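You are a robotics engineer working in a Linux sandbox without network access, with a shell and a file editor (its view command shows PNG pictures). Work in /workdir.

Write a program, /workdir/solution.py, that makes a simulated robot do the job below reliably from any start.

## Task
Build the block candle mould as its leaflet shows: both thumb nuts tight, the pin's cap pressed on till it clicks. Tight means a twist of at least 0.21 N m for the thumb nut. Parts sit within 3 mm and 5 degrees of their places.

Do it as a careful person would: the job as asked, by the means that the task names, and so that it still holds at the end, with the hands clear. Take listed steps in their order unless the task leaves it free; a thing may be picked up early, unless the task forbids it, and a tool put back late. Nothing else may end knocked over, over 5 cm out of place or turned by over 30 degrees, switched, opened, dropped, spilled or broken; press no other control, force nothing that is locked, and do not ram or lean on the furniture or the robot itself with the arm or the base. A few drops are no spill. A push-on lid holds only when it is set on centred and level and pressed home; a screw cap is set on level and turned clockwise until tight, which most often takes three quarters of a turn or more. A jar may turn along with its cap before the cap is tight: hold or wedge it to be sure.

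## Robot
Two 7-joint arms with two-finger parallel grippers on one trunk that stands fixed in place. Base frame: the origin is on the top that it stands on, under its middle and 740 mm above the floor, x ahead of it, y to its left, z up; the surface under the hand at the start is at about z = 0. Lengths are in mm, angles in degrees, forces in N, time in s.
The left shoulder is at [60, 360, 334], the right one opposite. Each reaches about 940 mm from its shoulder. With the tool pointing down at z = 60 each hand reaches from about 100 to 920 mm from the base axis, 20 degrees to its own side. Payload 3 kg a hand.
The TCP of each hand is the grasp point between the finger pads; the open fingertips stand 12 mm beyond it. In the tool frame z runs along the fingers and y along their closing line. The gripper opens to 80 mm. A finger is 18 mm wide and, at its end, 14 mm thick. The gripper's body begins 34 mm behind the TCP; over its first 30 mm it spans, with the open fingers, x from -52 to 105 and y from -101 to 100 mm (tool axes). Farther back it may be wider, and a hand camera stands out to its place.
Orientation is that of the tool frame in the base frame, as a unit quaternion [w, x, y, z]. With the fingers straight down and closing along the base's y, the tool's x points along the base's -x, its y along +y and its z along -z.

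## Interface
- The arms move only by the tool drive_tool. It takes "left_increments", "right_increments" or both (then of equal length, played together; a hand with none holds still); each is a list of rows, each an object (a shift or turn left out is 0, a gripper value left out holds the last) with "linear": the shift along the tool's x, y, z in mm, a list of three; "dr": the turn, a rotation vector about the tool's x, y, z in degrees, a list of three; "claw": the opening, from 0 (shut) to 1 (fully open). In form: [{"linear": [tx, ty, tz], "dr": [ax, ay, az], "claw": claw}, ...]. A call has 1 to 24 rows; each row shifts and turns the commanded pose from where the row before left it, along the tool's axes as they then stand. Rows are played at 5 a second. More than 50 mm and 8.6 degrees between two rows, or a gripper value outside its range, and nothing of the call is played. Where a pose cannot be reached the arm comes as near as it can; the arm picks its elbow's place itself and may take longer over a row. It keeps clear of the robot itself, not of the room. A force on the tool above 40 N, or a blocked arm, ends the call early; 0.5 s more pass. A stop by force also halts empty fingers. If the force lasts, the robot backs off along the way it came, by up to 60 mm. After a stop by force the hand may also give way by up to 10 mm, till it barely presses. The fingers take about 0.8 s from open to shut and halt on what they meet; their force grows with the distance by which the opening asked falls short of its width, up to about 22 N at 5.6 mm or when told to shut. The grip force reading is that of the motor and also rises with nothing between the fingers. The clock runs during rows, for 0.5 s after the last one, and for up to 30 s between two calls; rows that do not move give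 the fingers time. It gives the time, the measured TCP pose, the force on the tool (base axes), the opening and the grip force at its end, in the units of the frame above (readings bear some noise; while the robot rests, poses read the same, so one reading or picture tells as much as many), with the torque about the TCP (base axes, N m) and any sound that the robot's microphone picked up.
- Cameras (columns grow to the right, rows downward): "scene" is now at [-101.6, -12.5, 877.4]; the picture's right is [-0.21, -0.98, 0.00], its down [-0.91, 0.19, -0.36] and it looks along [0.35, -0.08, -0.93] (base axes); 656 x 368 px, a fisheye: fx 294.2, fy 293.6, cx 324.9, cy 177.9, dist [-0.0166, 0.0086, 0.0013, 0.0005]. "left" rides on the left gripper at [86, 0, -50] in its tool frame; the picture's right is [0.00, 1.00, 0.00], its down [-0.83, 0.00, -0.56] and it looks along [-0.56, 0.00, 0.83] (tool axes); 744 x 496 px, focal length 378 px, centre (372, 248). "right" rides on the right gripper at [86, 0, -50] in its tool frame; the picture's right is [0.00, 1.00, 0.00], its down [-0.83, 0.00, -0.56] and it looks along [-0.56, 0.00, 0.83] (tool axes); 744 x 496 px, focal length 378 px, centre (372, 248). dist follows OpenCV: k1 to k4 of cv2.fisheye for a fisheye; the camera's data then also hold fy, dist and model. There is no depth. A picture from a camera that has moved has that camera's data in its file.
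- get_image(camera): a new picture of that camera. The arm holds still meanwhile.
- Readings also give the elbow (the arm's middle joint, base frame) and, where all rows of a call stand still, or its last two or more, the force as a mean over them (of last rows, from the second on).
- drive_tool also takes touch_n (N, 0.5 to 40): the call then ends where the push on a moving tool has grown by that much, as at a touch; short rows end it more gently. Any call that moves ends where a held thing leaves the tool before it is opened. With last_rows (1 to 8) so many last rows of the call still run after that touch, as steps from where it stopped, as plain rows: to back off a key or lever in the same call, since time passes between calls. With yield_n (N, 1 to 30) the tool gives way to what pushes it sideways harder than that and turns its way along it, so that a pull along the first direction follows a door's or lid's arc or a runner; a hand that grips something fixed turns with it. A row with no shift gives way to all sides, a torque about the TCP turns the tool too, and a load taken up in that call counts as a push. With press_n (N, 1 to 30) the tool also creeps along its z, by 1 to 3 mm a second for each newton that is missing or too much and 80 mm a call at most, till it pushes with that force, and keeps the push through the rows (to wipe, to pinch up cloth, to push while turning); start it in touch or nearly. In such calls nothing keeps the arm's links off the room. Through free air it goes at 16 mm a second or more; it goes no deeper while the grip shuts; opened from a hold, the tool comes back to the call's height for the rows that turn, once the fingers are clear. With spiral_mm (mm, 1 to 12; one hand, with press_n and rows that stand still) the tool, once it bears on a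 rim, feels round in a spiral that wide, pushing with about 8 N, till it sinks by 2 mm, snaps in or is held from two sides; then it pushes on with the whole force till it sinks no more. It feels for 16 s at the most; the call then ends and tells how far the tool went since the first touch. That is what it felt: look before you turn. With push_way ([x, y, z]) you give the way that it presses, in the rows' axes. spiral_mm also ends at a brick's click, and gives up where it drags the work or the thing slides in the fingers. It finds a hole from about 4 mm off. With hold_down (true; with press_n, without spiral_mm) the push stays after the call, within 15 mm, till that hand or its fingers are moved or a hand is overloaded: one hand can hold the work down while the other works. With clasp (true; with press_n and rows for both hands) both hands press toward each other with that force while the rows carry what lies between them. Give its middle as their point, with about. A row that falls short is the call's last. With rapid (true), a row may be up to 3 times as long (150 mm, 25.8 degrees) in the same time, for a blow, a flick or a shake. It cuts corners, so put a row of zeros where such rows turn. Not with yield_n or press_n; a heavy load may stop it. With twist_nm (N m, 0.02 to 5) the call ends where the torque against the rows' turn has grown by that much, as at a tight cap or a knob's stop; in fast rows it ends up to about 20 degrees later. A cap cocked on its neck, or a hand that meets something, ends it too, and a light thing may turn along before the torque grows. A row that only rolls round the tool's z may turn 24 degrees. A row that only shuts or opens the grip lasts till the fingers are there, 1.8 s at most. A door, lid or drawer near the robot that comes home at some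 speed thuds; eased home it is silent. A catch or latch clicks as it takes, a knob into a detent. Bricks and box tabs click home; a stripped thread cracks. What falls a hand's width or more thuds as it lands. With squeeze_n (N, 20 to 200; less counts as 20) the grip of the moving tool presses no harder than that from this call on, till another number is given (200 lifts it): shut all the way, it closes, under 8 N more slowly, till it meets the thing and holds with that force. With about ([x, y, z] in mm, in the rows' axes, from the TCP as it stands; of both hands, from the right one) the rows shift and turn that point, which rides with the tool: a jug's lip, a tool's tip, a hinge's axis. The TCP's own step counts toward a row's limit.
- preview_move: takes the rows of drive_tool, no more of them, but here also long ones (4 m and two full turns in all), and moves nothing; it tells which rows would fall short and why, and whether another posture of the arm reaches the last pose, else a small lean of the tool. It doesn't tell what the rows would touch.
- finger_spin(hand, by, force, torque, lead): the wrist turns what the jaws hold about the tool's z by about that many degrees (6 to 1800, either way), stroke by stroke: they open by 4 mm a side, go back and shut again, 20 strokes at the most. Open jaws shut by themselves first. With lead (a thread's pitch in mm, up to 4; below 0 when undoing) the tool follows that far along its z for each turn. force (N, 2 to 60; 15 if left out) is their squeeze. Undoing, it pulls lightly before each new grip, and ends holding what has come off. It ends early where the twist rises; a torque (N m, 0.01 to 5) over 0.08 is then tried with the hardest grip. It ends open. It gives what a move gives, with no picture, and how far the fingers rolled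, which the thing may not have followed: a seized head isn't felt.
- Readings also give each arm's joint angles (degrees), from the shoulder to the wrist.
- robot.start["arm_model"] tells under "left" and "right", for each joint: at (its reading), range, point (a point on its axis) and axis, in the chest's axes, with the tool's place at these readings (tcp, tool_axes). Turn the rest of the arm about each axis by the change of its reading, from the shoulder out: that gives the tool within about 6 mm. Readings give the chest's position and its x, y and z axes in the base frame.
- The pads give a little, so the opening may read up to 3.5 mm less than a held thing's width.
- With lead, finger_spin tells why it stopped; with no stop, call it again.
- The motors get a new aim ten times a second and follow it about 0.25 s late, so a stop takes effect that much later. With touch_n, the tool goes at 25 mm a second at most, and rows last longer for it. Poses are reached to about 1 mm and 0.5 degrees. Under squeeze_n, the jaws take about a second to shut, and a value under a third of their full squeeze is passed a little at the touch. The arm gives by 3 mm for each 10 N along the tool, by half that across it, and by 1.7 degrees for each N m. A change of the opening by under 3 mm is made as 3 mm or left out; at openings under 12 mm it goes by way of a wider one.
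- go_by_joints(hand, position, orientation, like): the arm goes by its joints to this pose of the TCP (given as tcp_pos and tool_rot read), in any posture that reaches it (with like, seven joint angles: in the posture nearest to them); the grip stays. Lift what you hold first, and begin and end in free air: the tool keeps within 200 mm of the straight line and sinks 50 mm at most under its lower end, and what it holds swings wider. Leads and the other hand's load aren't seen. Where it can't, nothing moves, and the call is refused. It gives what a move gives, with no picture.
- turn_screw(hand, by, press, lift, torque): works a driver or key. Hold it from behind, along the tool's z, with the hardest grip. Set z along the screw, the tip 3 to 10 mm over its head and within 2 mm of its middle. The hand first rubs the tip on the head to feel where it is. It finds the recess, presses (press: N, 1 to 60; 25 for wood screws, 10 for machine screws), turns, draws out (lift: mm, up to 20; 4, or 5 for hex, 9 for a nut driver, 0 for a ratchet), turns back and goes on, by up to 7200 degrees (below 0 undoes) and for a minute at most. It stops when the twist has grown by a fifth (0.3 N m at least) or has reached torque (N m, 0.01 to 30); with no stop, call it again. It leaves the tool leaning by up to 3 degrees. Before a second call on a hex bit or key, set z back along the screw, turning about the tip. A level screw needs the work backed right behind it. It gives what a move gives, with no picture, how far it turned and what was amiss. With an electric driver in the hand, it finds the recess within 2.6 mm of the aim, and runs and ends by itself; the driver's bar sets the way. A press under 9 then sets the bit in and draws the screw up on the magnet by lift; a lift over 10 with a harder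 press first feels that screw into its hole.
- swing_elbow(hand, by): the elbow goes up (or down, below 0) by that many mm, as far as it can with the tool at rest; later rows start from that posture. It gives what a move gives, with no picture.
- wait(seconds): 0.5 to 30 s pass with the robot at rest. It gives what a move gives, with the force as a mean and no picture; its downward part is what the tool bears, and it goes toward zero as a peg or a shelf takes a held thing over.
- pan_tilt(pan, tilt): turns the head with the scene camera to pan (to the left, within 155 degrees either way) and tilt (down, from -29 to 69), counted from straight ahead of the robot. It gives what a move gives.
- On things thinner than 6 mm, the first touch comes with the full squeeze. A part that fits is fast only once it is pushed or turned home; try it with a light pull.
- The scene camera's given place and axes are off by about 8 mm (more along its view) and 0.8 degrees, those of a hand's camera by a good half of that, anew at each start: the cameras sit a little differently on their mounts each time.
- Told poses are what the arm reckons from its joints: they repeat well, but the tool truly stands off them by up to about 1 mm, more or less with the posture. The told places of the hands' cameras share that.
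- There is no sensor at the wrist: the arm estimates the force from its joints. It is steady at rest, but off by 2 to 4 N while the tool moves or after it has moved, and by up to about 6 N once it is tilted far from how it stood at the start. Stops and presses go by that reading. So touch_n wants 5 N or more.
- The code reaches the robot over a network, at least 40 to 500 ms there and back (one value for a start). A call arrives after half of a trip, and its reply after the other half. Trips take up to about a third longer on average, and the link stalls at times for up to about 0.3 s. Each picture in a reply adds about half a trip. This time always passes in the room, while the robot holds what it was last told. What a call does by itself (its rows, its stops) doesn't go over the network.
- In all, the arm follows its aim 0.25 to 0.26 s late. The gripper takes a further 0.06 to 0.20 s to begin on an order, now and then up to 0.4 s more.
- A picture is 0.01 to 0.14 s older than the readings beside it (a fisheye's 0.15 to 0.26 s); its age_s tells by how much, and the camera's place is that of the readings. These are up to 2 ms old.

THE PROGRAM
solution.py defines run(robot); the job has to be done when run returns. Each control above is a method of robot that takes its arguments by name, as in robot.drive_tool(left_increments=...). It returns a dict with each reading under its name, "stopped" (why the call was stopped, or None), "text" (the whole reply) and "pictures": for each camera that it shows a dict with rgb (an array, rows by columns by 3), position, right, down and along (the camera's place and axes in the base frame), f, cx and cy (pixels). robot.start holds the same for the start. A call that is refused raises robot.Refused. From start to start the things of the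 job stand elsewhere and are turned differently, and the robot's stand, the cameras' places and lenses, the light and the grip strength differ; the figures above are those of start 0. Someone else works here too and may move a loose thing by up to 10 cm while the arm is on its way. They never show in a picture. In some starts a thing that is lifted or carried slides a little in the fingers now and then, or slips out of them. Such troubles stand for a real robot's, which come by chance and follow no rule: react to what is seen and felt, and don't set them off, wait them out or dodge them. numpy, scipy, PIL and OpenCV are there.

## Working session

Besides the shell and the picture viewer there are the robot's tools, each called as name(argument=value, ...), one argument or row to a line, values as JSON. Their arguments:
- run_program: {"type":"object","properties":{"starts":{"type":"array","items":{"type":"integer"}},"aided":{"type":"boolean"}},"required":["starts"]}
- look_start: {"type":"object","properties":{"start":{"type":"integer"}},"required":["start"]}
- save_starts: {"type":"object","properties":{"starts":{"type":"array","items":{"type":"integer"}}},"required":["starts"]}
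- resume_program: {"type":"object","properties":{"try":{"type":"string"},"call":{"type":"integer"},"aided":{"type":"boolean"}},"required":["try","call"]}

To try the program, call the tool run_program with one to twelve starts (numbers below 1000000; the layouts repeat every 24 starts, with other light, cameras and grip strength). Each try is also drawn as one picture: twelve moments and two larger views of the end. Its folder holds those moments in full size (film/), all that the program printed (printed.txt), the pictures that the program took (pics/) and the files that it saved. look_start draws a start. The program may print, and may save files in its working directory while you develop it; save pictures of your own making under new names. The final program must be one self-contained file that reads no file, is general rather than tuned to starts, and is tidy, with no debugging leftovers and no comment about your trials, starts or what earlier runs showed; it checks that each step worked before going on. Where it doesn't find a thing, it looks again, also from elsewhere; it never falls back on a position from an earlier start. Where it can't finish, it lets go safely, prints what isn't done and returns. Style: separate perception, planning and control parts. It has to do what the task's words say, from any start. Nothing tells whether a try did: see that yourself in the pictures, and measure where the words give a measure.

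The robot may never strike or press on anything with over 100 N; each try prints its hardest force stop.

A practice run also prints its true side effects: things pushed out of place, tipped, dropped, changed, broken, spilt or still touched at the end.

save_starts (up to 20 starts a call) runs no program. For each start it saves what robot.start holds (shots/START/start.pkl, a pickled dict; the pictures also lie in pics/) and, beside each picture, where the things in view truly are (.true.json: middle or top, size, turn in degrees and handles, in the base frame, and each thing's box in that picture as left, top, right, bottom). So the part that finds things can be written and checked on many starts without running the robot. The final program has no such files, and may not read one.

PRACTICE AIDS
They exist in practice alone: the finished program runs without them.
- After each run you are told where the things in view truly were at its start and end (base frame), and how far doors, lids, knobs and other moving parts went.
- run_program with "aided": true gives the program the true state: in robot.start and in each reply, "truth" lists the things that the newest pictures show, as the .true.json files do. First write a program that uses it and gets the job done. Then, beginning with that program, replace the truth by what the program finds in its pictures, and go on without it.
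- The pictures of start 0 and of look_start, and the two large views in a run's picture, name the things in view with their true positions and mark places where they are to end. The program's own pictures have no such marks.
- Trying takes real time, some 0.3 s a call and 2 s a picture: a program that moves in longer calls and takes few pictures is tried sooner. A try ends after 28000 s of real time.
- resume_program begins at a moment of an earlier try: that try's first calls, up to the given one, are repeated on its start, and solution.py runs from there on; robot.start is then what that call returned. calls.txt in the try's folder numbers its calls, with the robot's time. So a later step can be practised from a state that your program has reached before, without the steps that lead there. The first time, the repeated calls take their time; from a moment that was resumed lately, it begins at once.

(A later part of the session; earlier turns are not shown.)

View /workdir/tmp/m.png

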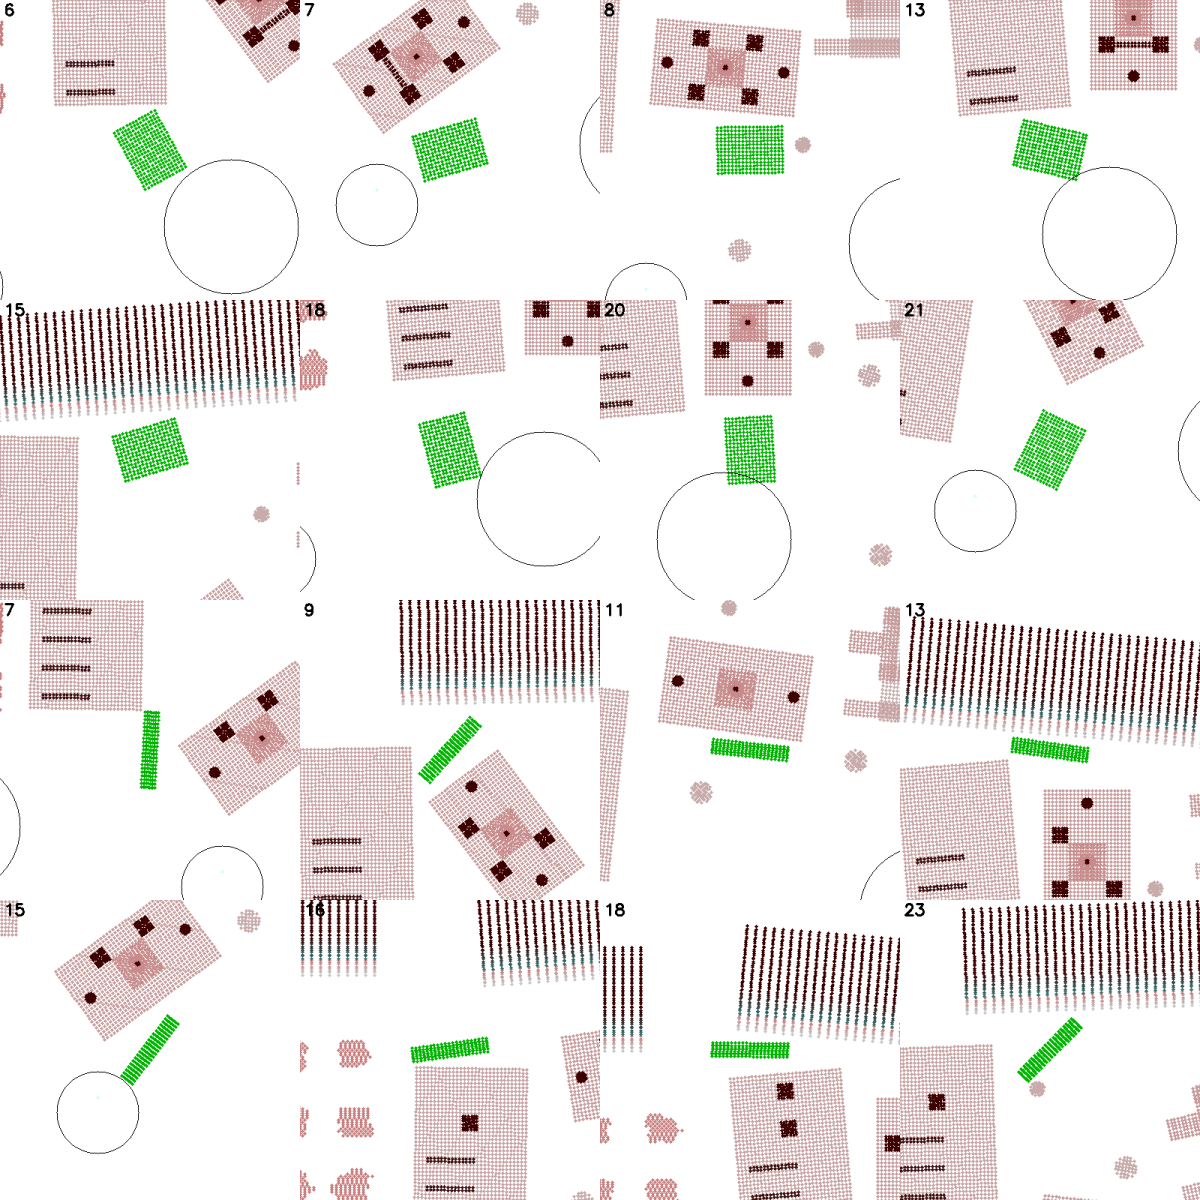

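```bash
cd /workdir; wc -l src/*.py; cat src/10_geometry.py src/20_kit.py
```

```text
   162 src/10_geometry.py
   366 src/20_kit.py
   412 src/30_perception.py
   129 src/40_arm_model.py
   420 src/50_planner.py
   275 src/60_control.py
   237 src/70_lookout.py
   363 src/80_job.py
  2364 total
"""Builds the block candle mould as its leaflet shows.

The file has five parts: geometry, the kit, perception, planning and control, and then the job.
Lengths are in mm and angles in degrees; poses are 4 x 4 matrices in the robot's base frame.
"""
import contextlib
import copy
import itertools
from collections import Counter
from dataclasses import dataclass, field

import cv2
import numpy as np
from scipy.optimize import least_squares
from scipy.spatial import cKDTree
from scipy.spatial.transform import Rotation


class Trouble(Exception):
    """A step did not work; the text says what was seen or felt."""
    weight = 1.0  # how much it counts toward giving the step up


class Refusal(Trouble):
    """The robot would not carry out a motion; nothing has moved."""
    weight = 0.0


class Shortfall(Trouble):
    """A hand did not get to its aim, though nothing stopped it."""


class NoWay(Trouble):
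    """The planner finds no way to do a step."""
    weight = 3.0


class Impasse(Exception):
    """The job can't be finished; the text says why."""


class GivenUp(Impasse):
    """A step has been tried too often."""


# ================================================================================================
# Geometry
# ================================================================================================

def shift(x=0.0, y=0.0, z=0.0):
    pose = np.eye(4)
    pose[:3, 3] = x, y, z
    return pose


def turn(x=0.0, y=0.0, z=0.0):
    """The turn about the rotation vector (x, y, z)."""
    pose = np.eye(4)
    pose[:3, :3] = cv2.Rodrigues(np.radians([float(x), float(y), float(z)]))[0]
    return pose


def upright(x, y, z=0.0, yaw=0.0):
    return shift(x, y, z) @ turn(z=yaw)


def nudge(step):
    """The pose of six numbers: a shift, then a rotation vector."""
    return shift(*step[:3]) @ turn(*step[3:6])


def as_step(pose):
    return np.r_[pose[:3, 3], Rotation.from_matrix(pose[:3, :3]).as_rotvec(degrees=True)]


def inverse(pose):
    return np.linalg.inv(pose)


def between(start, end, length, angle=8.0):
    """Poses in equal steps on the straight way from one pose to another, without the first."""
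    step = as_step(inverse(start) @ end)
    count = int(np.ceil(max(np.linalg.norm(step[:3]) / length, np.linalg.norm(step[3:]) / angle, 1e-6)))
    return [start @ nudge(step * (k + 1) / count) for k in range(count)]


def carry(pose, points):
    return np.asarray(points, float) @ pose[:3, :3].T + pose[:3, 3]


def yaw_of(pose):
    return float(np.degrees(np.arctan2(pose[1, 0], pose[0, 0])))


def tilt_of(pose):
    return float(np.degrees(np.arccos(np.clip(pose[2, 2], -1, 1))))


def turned_like(pose, yaw):
    """A pose turned on the spot about the upright."""
    return upright(*pose[:3, 3], yaw) @ shift(*-pose[:3, 3]) @ pose


def levelled(pose, z):
    return upright(*pose[:2, 3], z, yaw_of(pose))


def apart(first, second):
    """The level distance between two poses."""
    return float(np.linalg.norm(first[:2, 3] - second[:2, 3]))


def bearing(start, end):
    return float(np.degrees(np.arctan2(end[1] - start[1], end[0] - start[0])))


def is_near(first, second, length, angle):
    step = as_step(inverse(first) @ second)
    return np.linalg.norm(step[:3]) <= length and np.linalg.norm(step[3:]) <= angle


def unit(vectors):
    return vectors / np.maximum(np.linalg.norm(vectors, axis=-1, keepdims=True), 1e-9)


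def box(x, y, z):
    """A box from its three (low, high) spans; a single number is a half width."""
    return np.array([(-span, span) if np.isscalar(span) else span for span in (x, y, z)], float).T


def drum(radius, span, x=0.0):
    """Boxes that about fill an upright cylinder from within."""
    halves = [radius * np.array([np.cos(angle), np.sin(angle)])
              for angle in np.radians([45] if radius < 4 else [17, 45, 73])]
    return [box((x - along, x + along), across, span) for along, across in halves]


def box_distance(points, boxes):
    """Signed distances of points (..., 3) from each of the boxes: (..., number of boxes)."""
    boxes = np.asarray(boxes)
    out = np.maximum(boxes[:, 0] - points[..., None, :], points[..., None, :] - boxes[:, 1])
    return np.linalg.norm(np.maximum(out, 0), axis=-1) + np.minimum(out.max(axis=-1), 0)


def box_skin(solid, spacing):
    """Points on the faces of a box."""
    axes = [np.linspace(low, high, int(np.ceil((high - low) / spacing)) + 1) for low, high in solid.T]
    grid = np.stack(np.meshgrid(*axes), -1).reshape(-1, 3)
    return grid[((grid == solid[0]) | (grid == solid[1])).any(axis=1)]


def rectangle(half_x, half_y, x=0.0, y=0.0):
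    return np.array([[-1, -1], [1, -1], [1, 1], [-1, 1]]) * [half_x, half_y] + [x, y]


def ring(radius, sides, x=0.0, y=0.0):
    angles = np.arange(sides) * 2 * np.pi / sides
    return np.c_[x + radius * np.cos(angles), y + radius * np.sin(angles)]


UP = np.array([0.0, 0.0, 1.0])
FINGERS_DOWN = np.diag([-1.0, 1.0, -1.0, 1.0])


# ================================================================================================
# The kit
# ================================================================================================

class Shape:
    """The edges that a camera can see of a thing, and boxes that fill it."""

    def __init__(self, spacing, *solids):
        self.spacing = spacing
        self.solids = np.array(solids)
        self.skin = np.concatenate([box_skin(solid, max(5.0, spacing)) for solid in solids])
        self.corners = np.concatenate([box_skin(solid, 999) for solid in solids])
        self.edges = np.zeros((0, 4, 3))  # a point, the edge's way, and the normals of its two faces
        self.rods, self.domes = [], []

    def line(self, start, end, face, other_face):
        start, way = np.array(start, float), np.subtract(end, start)
        count = max(1, round(np.linalg.norm(way) / self.spacing) - 1)
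        samples = [[start + way * (k + 1) / (count + 1), unit(way), face, other_face]
                   for k in range(count)]
        self.edges = np.concatenate([self.edges, samples])
        return self

    def rim(self, outline, z, up=1, hole=False):
        """The border of a face that looks up or down; outlines run anticlockwise."""
        for start, end in zip(outline, np.roll(outline, -1, axis=0)):
            side = [0, 0, up] if hole else np.cross([*unit(end - start), 0], [0, 0, 1])
            self.line([*start, z], [*end, z], [0, 0, up], side)
        return self

    def prism(self, outline, low, high):
        ways = np.c_[unit(np.roll(outline, -1, axis=0) - outline), np.zeros(len(outline))]
        for corner, before, after in zip(outline, np.roll(ways, 1, axis=0), ways):
            if np.cross(before, after)[2] > 0:
                self.line([*corner, low], [*corner, high], *np.cross([before, after], [0, 0, 1]))
        return self.rim(outline, high).rim(outline, low, up=-1)

    def bore(self, outline, low, high):
        return self.rim(outline, high, hole=True).rim(outline, low, up=-1, hole=True)

    def dome(self, radius, top, fillet):
        """The rounded upper border of a round thing, which shows only as its outline."""
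        self.domes.append((radius - fillet, top - fillet, fillet))
        return self

    def rod(self, radius, low, high, x=0.0):
        self.rods.append((radius, low, high, x))
        return self

    def joined(self, parts):
        """This shape with others on it, which are given with their places, turned by quarter turns."""
        whole = copy.copy(self)
        for shape, place in parts:
            edges = shape.edges @ place[:3, :3].T
            edges[:, 0] += place[:3, 3]
            whole.edges = np.concatenate([whole.edges, edges[::3]])
            whole.solids = np.concatenate([whole.solids, np.sort(carry(place, shape.solids), axis=1)])
        return whole

    def seen_from(self, eye):
        """Points on the edges that face an eye, and the edges' ways there."""
        facing = np.einsum('nk,nfk->nf', unit(eye - self.edges[:, 0]), self.edges[:, 2:]).max(axis=1)
        seen = [self.edges[facing > 0.12, :2]]
        for radius, low, high, x in self.rods:
            off = eye[:2] - [x, 0]
            if np.linalg.norm(off) > 2 * radius:
                heights = np.linspace(low, high, round((high - low) / self.spacing) + 2)[1:-1]
                for side in (1, -1):
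                    angle = np.arctan2(off[1], off[0]) + side * np.arccos(radius / np.linalg.norm(off))
                    seen.append([[[x + radius * np.cos(angle), radius * np.sin(angle), z], [0, 0, 1]]
                                 for z in heights])
        for radius, z, fillet in self.domes:
            sight = eye - z * UP
            axes = np.linalg.svd(sight[None])[2][1:]
            normals = ring(1, 180) @ axes
            normals += np.outer(radius * np.linalg.norm(normals[:, :2], axis=1) + fillet, sight) / (sight @ sight)
            loop = (radius * unit(normals * [1, 1, 0]) + fillet * unit(normals) + z * UP)[np.r_[:180, 0]]
            run = np.r_[0, np.linalg.norm(np.diff(loop @ axes.T, axis=0), axis=1).cumsum()]
            marks = np.linspace(0, run[-1], 40 if radius > 3 else 16, endpoint=False)
            points = np.transpose([np.interp(marks, run, values) for values in loop.T])
            ways = unit(np.roll(points, -1, axis=0) - np.roll(points, 1, axis=0))
            seen.append(np.stack([points, ways], axis=1)[points[:, 2] > z + 0.05 * fillet])
        return np.concatenate(seen).transpose(1, 0, 2)


def level_spots(outline, z):
    return np.c_[outline, np.full(len(outline), z)]


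def axis_spots(low, high):
    return np.outer(np.linspace(low, high, 6), [0, 0, 1])


BASE_TOP, POST_TOP, BAR_TOP, STUD_TIP, STUD_X, SOCKET_AT = 21.0, 107.0, 125.0, 138.0, 78.0, 36.0
THREAD, LEAD = 6.5, 1.0  # how far a nut is screwed down from where it drops to, and how far with each turn
SOCKETS = rectangle(SOCKET_AT, SOCKET_AT)


def base_shape():
    studs = [solid for x in (-STUD_X, STUD_X)
             for solid in drum(6, (BASE_TOP, POST_TOP), x) + drum(3, (POST_TOP, STUD_TIP), x)]
    shape = Shape(3.0, box(95, 56, (0, BASE_TOP)), *studs).prism(rectangle(95, 56), 0, BASE_TOP)
    shape.rim(rectangle(24, 24), BASE_TOP, hole=True)
    for x, y in SOCKETS:
        shape.rim(rectangle(9.5, 9.5, x, y), BASE_TOP, hole=True)
    for x in (-STUD_X, STUD_X):
        shape.rod(6, BASE_TOP, POST_TOP, x).rod(3, POST_TOP + 2, STUD_TIP - 2, x)
    return shape


def post_shape():
    side = np.array([(-9, -9), (-2.5, -9), (-2.5, -5), (2.5, -5), (2.5, -9)])
    outline = np.concatenate([side @ turn(z=90 * k)[:2, :2].T for k in range(4)])
    ribs = [box(x, y, (0, 100)) for x in ((-9, -2.5), (2.5, 9)) for y in ((-9, -2.5), (2.5, 9))]
    shape = Shape(5.0, box(5, 5, (0, 100)), *ribs).prism(outline, 0, 100)
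    shape.spacing = 1.3
    return shape.rim(outline, 100).rim(outline, 0, up=-1)


def wall_shape():
    shape = Shape(4.0, box(30.5, 2, (0, 86))).prism(rectangle(30.5, 2), 0, 86)
    shape.spacing = 1.0
    for x in (-30.5, 30.5):
        for z, up in ((0, -1), (86, 1)):
            shape.line([x, -2, z], [x, 2, z], [0, 0, up], [np.sign(x), 0, 0])
    return shape


def frame_shape():
    half = np.array([(-47, -47), (47, -47), (47, -13), (90, -13), (90, 13), (47, 13)])
    rails = [box(*spans, (0, 10)) for rail in ((-47, -29), (29, 47))
             for spans in ((47, rail), (rail, 47))]
    shape = Shape(3.0, *rails, box((47, 90), 13, (0, 10)), box((-90, -47), 13, (0, 10)))
    shape.prism(np.r_[half, -half], 0, 10).prism(rectangle(29, 29)[::-1], 0, 10)
    return shape.bore(ring(3.75, 12, STUD_X), 0, 10).bore(ring(3.75, 12, -STUD_X), 0, 10)


def bar_shape():
    shape = Shape(3.0, box(90, 9, (0, 8))).prism(rectangle(90, 9), 0, 8).bore(ring(3.3, 12), 0, 8)
    return shape.bore(ring(3.75, 12, STUD_X), 0, 8).bore(ring(3.75, 12, -STUD_X), 0, 8)


def nut_shape():
    shape = Shape(2.0, *drum(13.8, (4, 14)), box(4.8, 4.8, (0, 4))).bore(ring(3.1, 12), 0, 14).rim(ring(13.8, 36), 14)
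    return shape.rod(13.8, 4, 14).rim(ring(13.8, 36), 4, up=-1).rod(6.8, 0, 4).rim(ring(6.8, 18), 0, up=-1)


def rack_shape():
    shape = Shape(5.0, box(73.3, 126.2, (0, 18))).prism(rectangle(73.3, 126.2), 0, 18)
    for x, y in rectangle(25, 25, -26.5, 78.5):
        shape.rim(rectangle(10, 10, x, y), 18, hole=True)
    return shape.rim(ring(11.4, 24, 50.4, 78.5), 18, hole=True)


@dataclass(eq=False)
class Hold:
    """A way to hold a part: the tool's pose in the part's frame, and the width between the fingers."""
    pose: np.ndarray
    width: float
    cost: float = 0.0
    rough: bool = False  # good only for moving the part to a better spot


def tip_depth(pitch):
    """How far the fingertips of a leaning hand reach below its grasp point."""
    return 12 * np.cos(np.radians(pitch)) + 9 * np.sin(np.radians(abs(pitch)))


def holds(width, floor, places, yaws, pitches=(0, 12, -12, 25, -25, 38, -38, 50), cost=0.0):
    """Holds whose fingertips reach down to a floor, at places (x, y) of the part turned by yaws."""
    return [Hold(turn(z=yaw) @ shift(x, y, floor + tip_depth(pitch)) @ FINGERS_DOWN @ turn(y=pitch),
                 width, cost + abs(pitch) / 12 + 0.3 * rank)
            for (rank, (x, y)), yaw, pitch in itertools.product(enumerate(places), yaws, pitches)]


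def rough_holds(width, rim, yaws, cost=4.0):
    """Holds on the near side of a low part by a leaning hand, whose fingertips reach just past a rim."""
    leans = ((-12, 2, 11.3), (-18, 2, 12.3), (-24, 2, 13.1), (46, 2, 11.1), (51, 6, 9))  # pitch, floor, reach
    return [Hold(hold.pose, width, cost + floor / 4 + 4 / bite, True)
            for (pitch, floor, reach), bite in itertools.product(leans, (6, 2))
            for hold in holds(width, floor, [(np.sign(pitch) * (rim + reach - bite), 0)], yaws, [pitch])]


@dataclass(eq=False)
class Kind:
    """One sort of thing. Its frame has the origin under its middle and z up, as it is built in."""
    name: str
    shape: Shape
    paint: str
    spots: np.ndarray  # points inside it, where a camera sees its paint
    period: float = 180.0  # the turn about z after which it looks the same
    rest: np.ndarray = field(default_factory=shift)  # how it is laid out on the table
    steepest: float = 0.0  # how far from upright it can be once it has fallen
    reversible: bool = False  # whether it is the same upside down
    holds: list = field(default_factory=list)

    @property
    def height(self):
        return self.shape.corners[:, 2].max()

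    @property
    def girth(self):
        """How far it reaches out from its axis."""
        return np.linalg.norm(self.shape.corners[:, :2], axis=1).max()

    @property
    def flips(self):
        return [shift(), shift(z=self.height) @ turn(x=180)][:1 + self.reversible]

    @property
    def twins(self):
        """The turns that leave it looking the same."""
        return [flip @ turn(z=yaw) for flip in self.flips for yaw in np.arange(0, 360, self.period or 22.5)]


BASE = Kind('base', base_shape(), 'metal', level_spots(np.r_[[(0, 0)], rectangle(88, 49)], 18))
RACK = Kind('rack', rack_shape(), 'wood', period=360.0,
            spots=level_spots(np.r_[[(30, 0)], rectangle(45, 118, 20), rectangle(18, 40, 45)], 16))
LEAFLET = Kind('leaflet', Shape(12.0, box(210, (0, 4), (0, 297))).prism(rectangle(210, 2, 0, 2), 0, 297),
               'paper', np.array([(x, 2, 6) for x in (0, -200, -100, 100, 200)]), 360.0, turn(x=-27))
REST = Kind('rest', Shape(5.0, box(42, 75, (0, 12))), 'wood', np.zeros((0, 3)))
PAD = Kind('pad', Shape(2.0, box(23, 23, (0, 14))).prism(rectangle(23, 23), 0, 14)
           .rim(ring(11, 24), 14, hole=True), 'pink', level_spots(ring(17, 8), 12), 90.0, steepest=180)
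PIN = Kind('pin', Shape(3.0, *drum(2, (0, 118)), *drum(10, (0, 5))).rod(2, 6, 117)
           .rim(ring(10, 24), 5).rim(ring(10, 24), 0, up=-1).dome(2, 118, 0.5),
           'metal', axis_spots(5, 110), 0.0, steepest=120)
POST = Kind('post', post_shape(), 'metal', axis_spots(25, 95), 90.0, steepest=90, reversible=True)
WALL, WALL_SPOTS = wall_shape(), np.array([(x, 0, z) for z in (50, 80) for x in (0, -20, 20)])
FLUTED_WALL = Kind('fluted wall', WALL, 'teal', WALL_SPOTS, steepest=90, reversible=True)
SMOOTH_WALL = Kind('smooth wall', WALL, 'amber', WALL_SPOTS, steepest=90, reversible=True)
FRAME = Kind('frame', frame_shape(), 'black',
             level_spots(np.r_[ring(38, 4), rectangle(38, 38), [(62, 0), (-62, 0)]], 8),
             rest=shift(z=12), steepest=25)
BAR = Kind('bar', bar_shape(), 'red', level_spots([(x, 0) for x in (12, -12, 45, -45, 66, -66)], 6),
           rest=shift(z=12), steepest=25)
NUT = Kind('nut', nut_shape(), 'brass', level_spots(ring(8.5, 6), 12), 0.0, steepest=180)
CAP = Kind('cap', Shape(1.5, *drum(9, (0, 14))).rim(ring(9, 36), 0, up=-1).rod(9, 0, 12)
           .dome(9, 15, 3), 'black', level_spots(np.r_[[(0, 0)], ring(4, 5)], 8), 0.0, steepest=180)
RACKED = (PIN, POST, FLUTED_WALL, SMOOTH_WALL)

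HALVES, QUARTERS, ALL_ROUND = (0, 180), (0, 90, 180, 270), np.arange(0, 360, 22.5)
PAD.holds = holds(46, 5.5, [(0, 0), (-15, 0), (15, 0)], QUARTERS, (0, 15, -15, 30, -30, -38, 50))
PAD.holds += [hold for skew in (0, 10, -10, 20, -20) for hold in
              rough_holds(46 + abs(skew) / 2, 19 - abs(skew) / 3, np.add(QUARTERS, skew), 4 + abs(skew) / 8)]
PIN.holds = holds(4, 98, [(0, 0)], ALL_ROUND)
POST.holds = holds(18, 77, [(0, 0)], QUARTERS)
FLUTED_WALL.holds = SMOOTH_WALL.holds = holds(61, 71, [(0, 0)], (90, 270)) + holds(4, 71, [(0, 0)], HALVES, cost=8)
FRAME.holds = holds(18, 1, [(17, 38), (17, -38), (-17, 38), (-17, -38)], HALVES) + holds(
    26, 1, [(60, 0), (-60, 0)], HALVES)
BAR.holds = holds(18, 1, [(-14, 0), (14, 0), (-45, 0), (45, 0)], HALVES)
NUT.holds = holds(27.5, 3, [(0, 0)], ALL_ROUND) + rough_holds(27.5, 0, np.arange(0, 360, 11.25))
CAP.holds = holds(18, 2, [(0, 0)], ALL_ROUND) + rough_holds(18, 0, np.arange(0, 360, 11.25))
# The base is taken by the web between two sockets, with a corner of each fingertip in one of them.
BASE.holds = [hold for pitch in (40, -28) for hold in holds(50, 14.5, [(np.sign(pitch) * 38, 0)], (90, 270), [pitch])]
# Poses of the shut fingers with their tips, or the lower edge of these, just over the cap's middle.
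CAP_PUSHES = [hold for pitch, x in ((0, 0), (20, -4.4), (-20, 4.4), (35, -0.5), (-35, 0.5))
              for hold in holds(0, 19, [(x, 0)], ALL_ROUND, [pitch])]


@dataclass(eq=False)
class Seat:
    """Where a part belongs on another, and through what depth it is guided on its way down."""
    kind: Kind
    place: np.ndarray
    depth: float
    on: object = None
    drops: tuple = (0,)  # the heights above its place at which it may be let go
    guides: list = field(default_factory=list)  # the seats of the parts whose tops lead it in
    tilt: float = None  # for a spot on the table where a fallen part is tipped over: the tilt that it is to end at
    part: object = None  # what sits in it
    fast: bool = False  # whether that is screwed tight or has clicked home

    @property
    def pose(self):
        return self.place if self.on is None else self.on.pose @ self.place

    @property
    def mouth(self):
        """Its pose, moved as far as the tops of its guides stand off their own places."""
        if not self.guides:
            return self.pose
        tops = [[0, 0, guide.kind.height] for guide in self.guides]
        due = np.array([carry(guide.pose, top) for guide, top in zip(self.guides, tops)])[:, :2] @ [1, 1j]
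        seen = np.array([carry(guide.part.pose, top) for guide, top in zip(self.guides, tops)])[:, :2] @ [1, 1j]
        off = (seen - due).mean()
        yaw = np.angle((seen[-1] - seen[0]) * np.conj(due[-1] - due[0]), deg=True) if len(due) > 1 else 0
        return shift(off.real, off.imag) @ self.pose @ turn(z=yaw)

    @property
    def done(self):
        return self.part is not None and (self.fast or self.kind not in (NUT, CAP))

    def misfit(self, thing):
        """How far off this seat a thing is, as a share of what is allowed."""
        off = inverse(self.pose) @ thing.pose
        if self.kind is NUT:
            off[2, 3] = max(off[2, 3], 0)
        return max(np.linalg.norm(off[:3, 3]) / (3.8 if self.kind is CAP else 2.8), tilt_of(off) / 4)


def leaflet_steps(base):
    """The seats of the leaflet's steps 2 to 9, in their order."""
    pad = Seat(PAD, shift(z=17), 4, base, drops=(0, 1))
    pin = Seat(PIN, shift(z=26), 5, base, guides=[pad])
    posts = [Seat(POST, shift(x, y, 7), 14, base) for x, y in SOCKETS]
    walls = [Seat(kind, turn(z=90 * k) @ shift(0, -SOCKET_AT, BASE_TOP), POST_TOP - BASE_TOP, base,
                  drops=(17, 22, 28), guides=[posts[k], posts[(k + 1) % 4]])
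             for kind, k in ((FLUTED_WALL, 1), (FLUTED_WALL, 3), (SMOOTH_WALL, 0), (SMOOTH_WALL, 2))]
    return [pad, pin, *posts, *walls, Seat(FRAME, shift(z=POST_TOP), 31, base),
            Seat(BAR, shift(z=117), 27, base, guides=[pin]),
            *(Seat(NUT, shift(x, 0, BAR_TOP + THREAD), 6.5, base) for x in (-STUD_X, STUD_X)),
            Seat(CAP, shift(z=136), 8, base, guides=[pin])]


def rack_slots(rack):
    """The rack's slots; either kind of wall may stand in those of the walls."""
    return [Seat(PIN, shift(50.4, 78.5, 5), 13, rack),
            *(Seat(POST, shift(x, y, 5), 13, rack) for x, y in rectangle(25, 25, -26.5, 78.5)),
            *(Seat(kind, shift(-26.5, 3.5 - 38 * k, 5), 13, rack)
              for k in range(4) for kind in (FLUTED_WALL, SMOOTH_WALL))]


@dataclass(eq=False)
class Thing:
    """A thing in the room. Its place is counted from what it stands on, and moves with that."""
    kind: Kind
    place: np.ndarray
    on: object = None
    drift: np.ndarray = field(default_factory=shift)  # how far off its place the latest pictures show it
    astray: bool = False  # whether it has to be looked for

    @property
    def anchor(self):
        return self.place if self.on is None else self.on.pose @ self.place

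    @property
    def pose(self):
        return self.anchor @ self.drift

    @property
    def middle(self):
        return carry(self.pose, [0, 0, self.kind.height / 2])

    @property
    def fallen(self):
        return self.on is None and tilt_of(self.place) > 1

    @property
    def overturned(self):
        """Whether it is a low part that lies on its side or on its head."""
        return self.kind.steepest == 180 and tilt_of(self.pose) > 45

    def put(self, pose, on=None):
        self.place, self.on, self.drift = pose if on is None else inverse(on.pose) @ pose, on, shift()


def hand_solids(opening):
    """Boxes that fill the gripper and its camera, in the tool frame; the first six are the fingers."""
    fingers = [box(half, np.sort(side * (opening / 2 + np.array(out))), span) for side in (1, -1)
               for half, out, span in ((9, (0, 14), (-10, 12)), (10.5, (0, 21), (-22, -10)),
                                       (10.5, (0, 27), (-35, -22)))]
    return np.array([*fingers, box(22, 101, (-103, -34)), box((-52, -22), 16, (-76, -38)),
                     box((76, 117), 14, (-80, -41)), box((22, 100), 14, (-103, -66)),
                     box(45, 45, (-170, -100))])
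```

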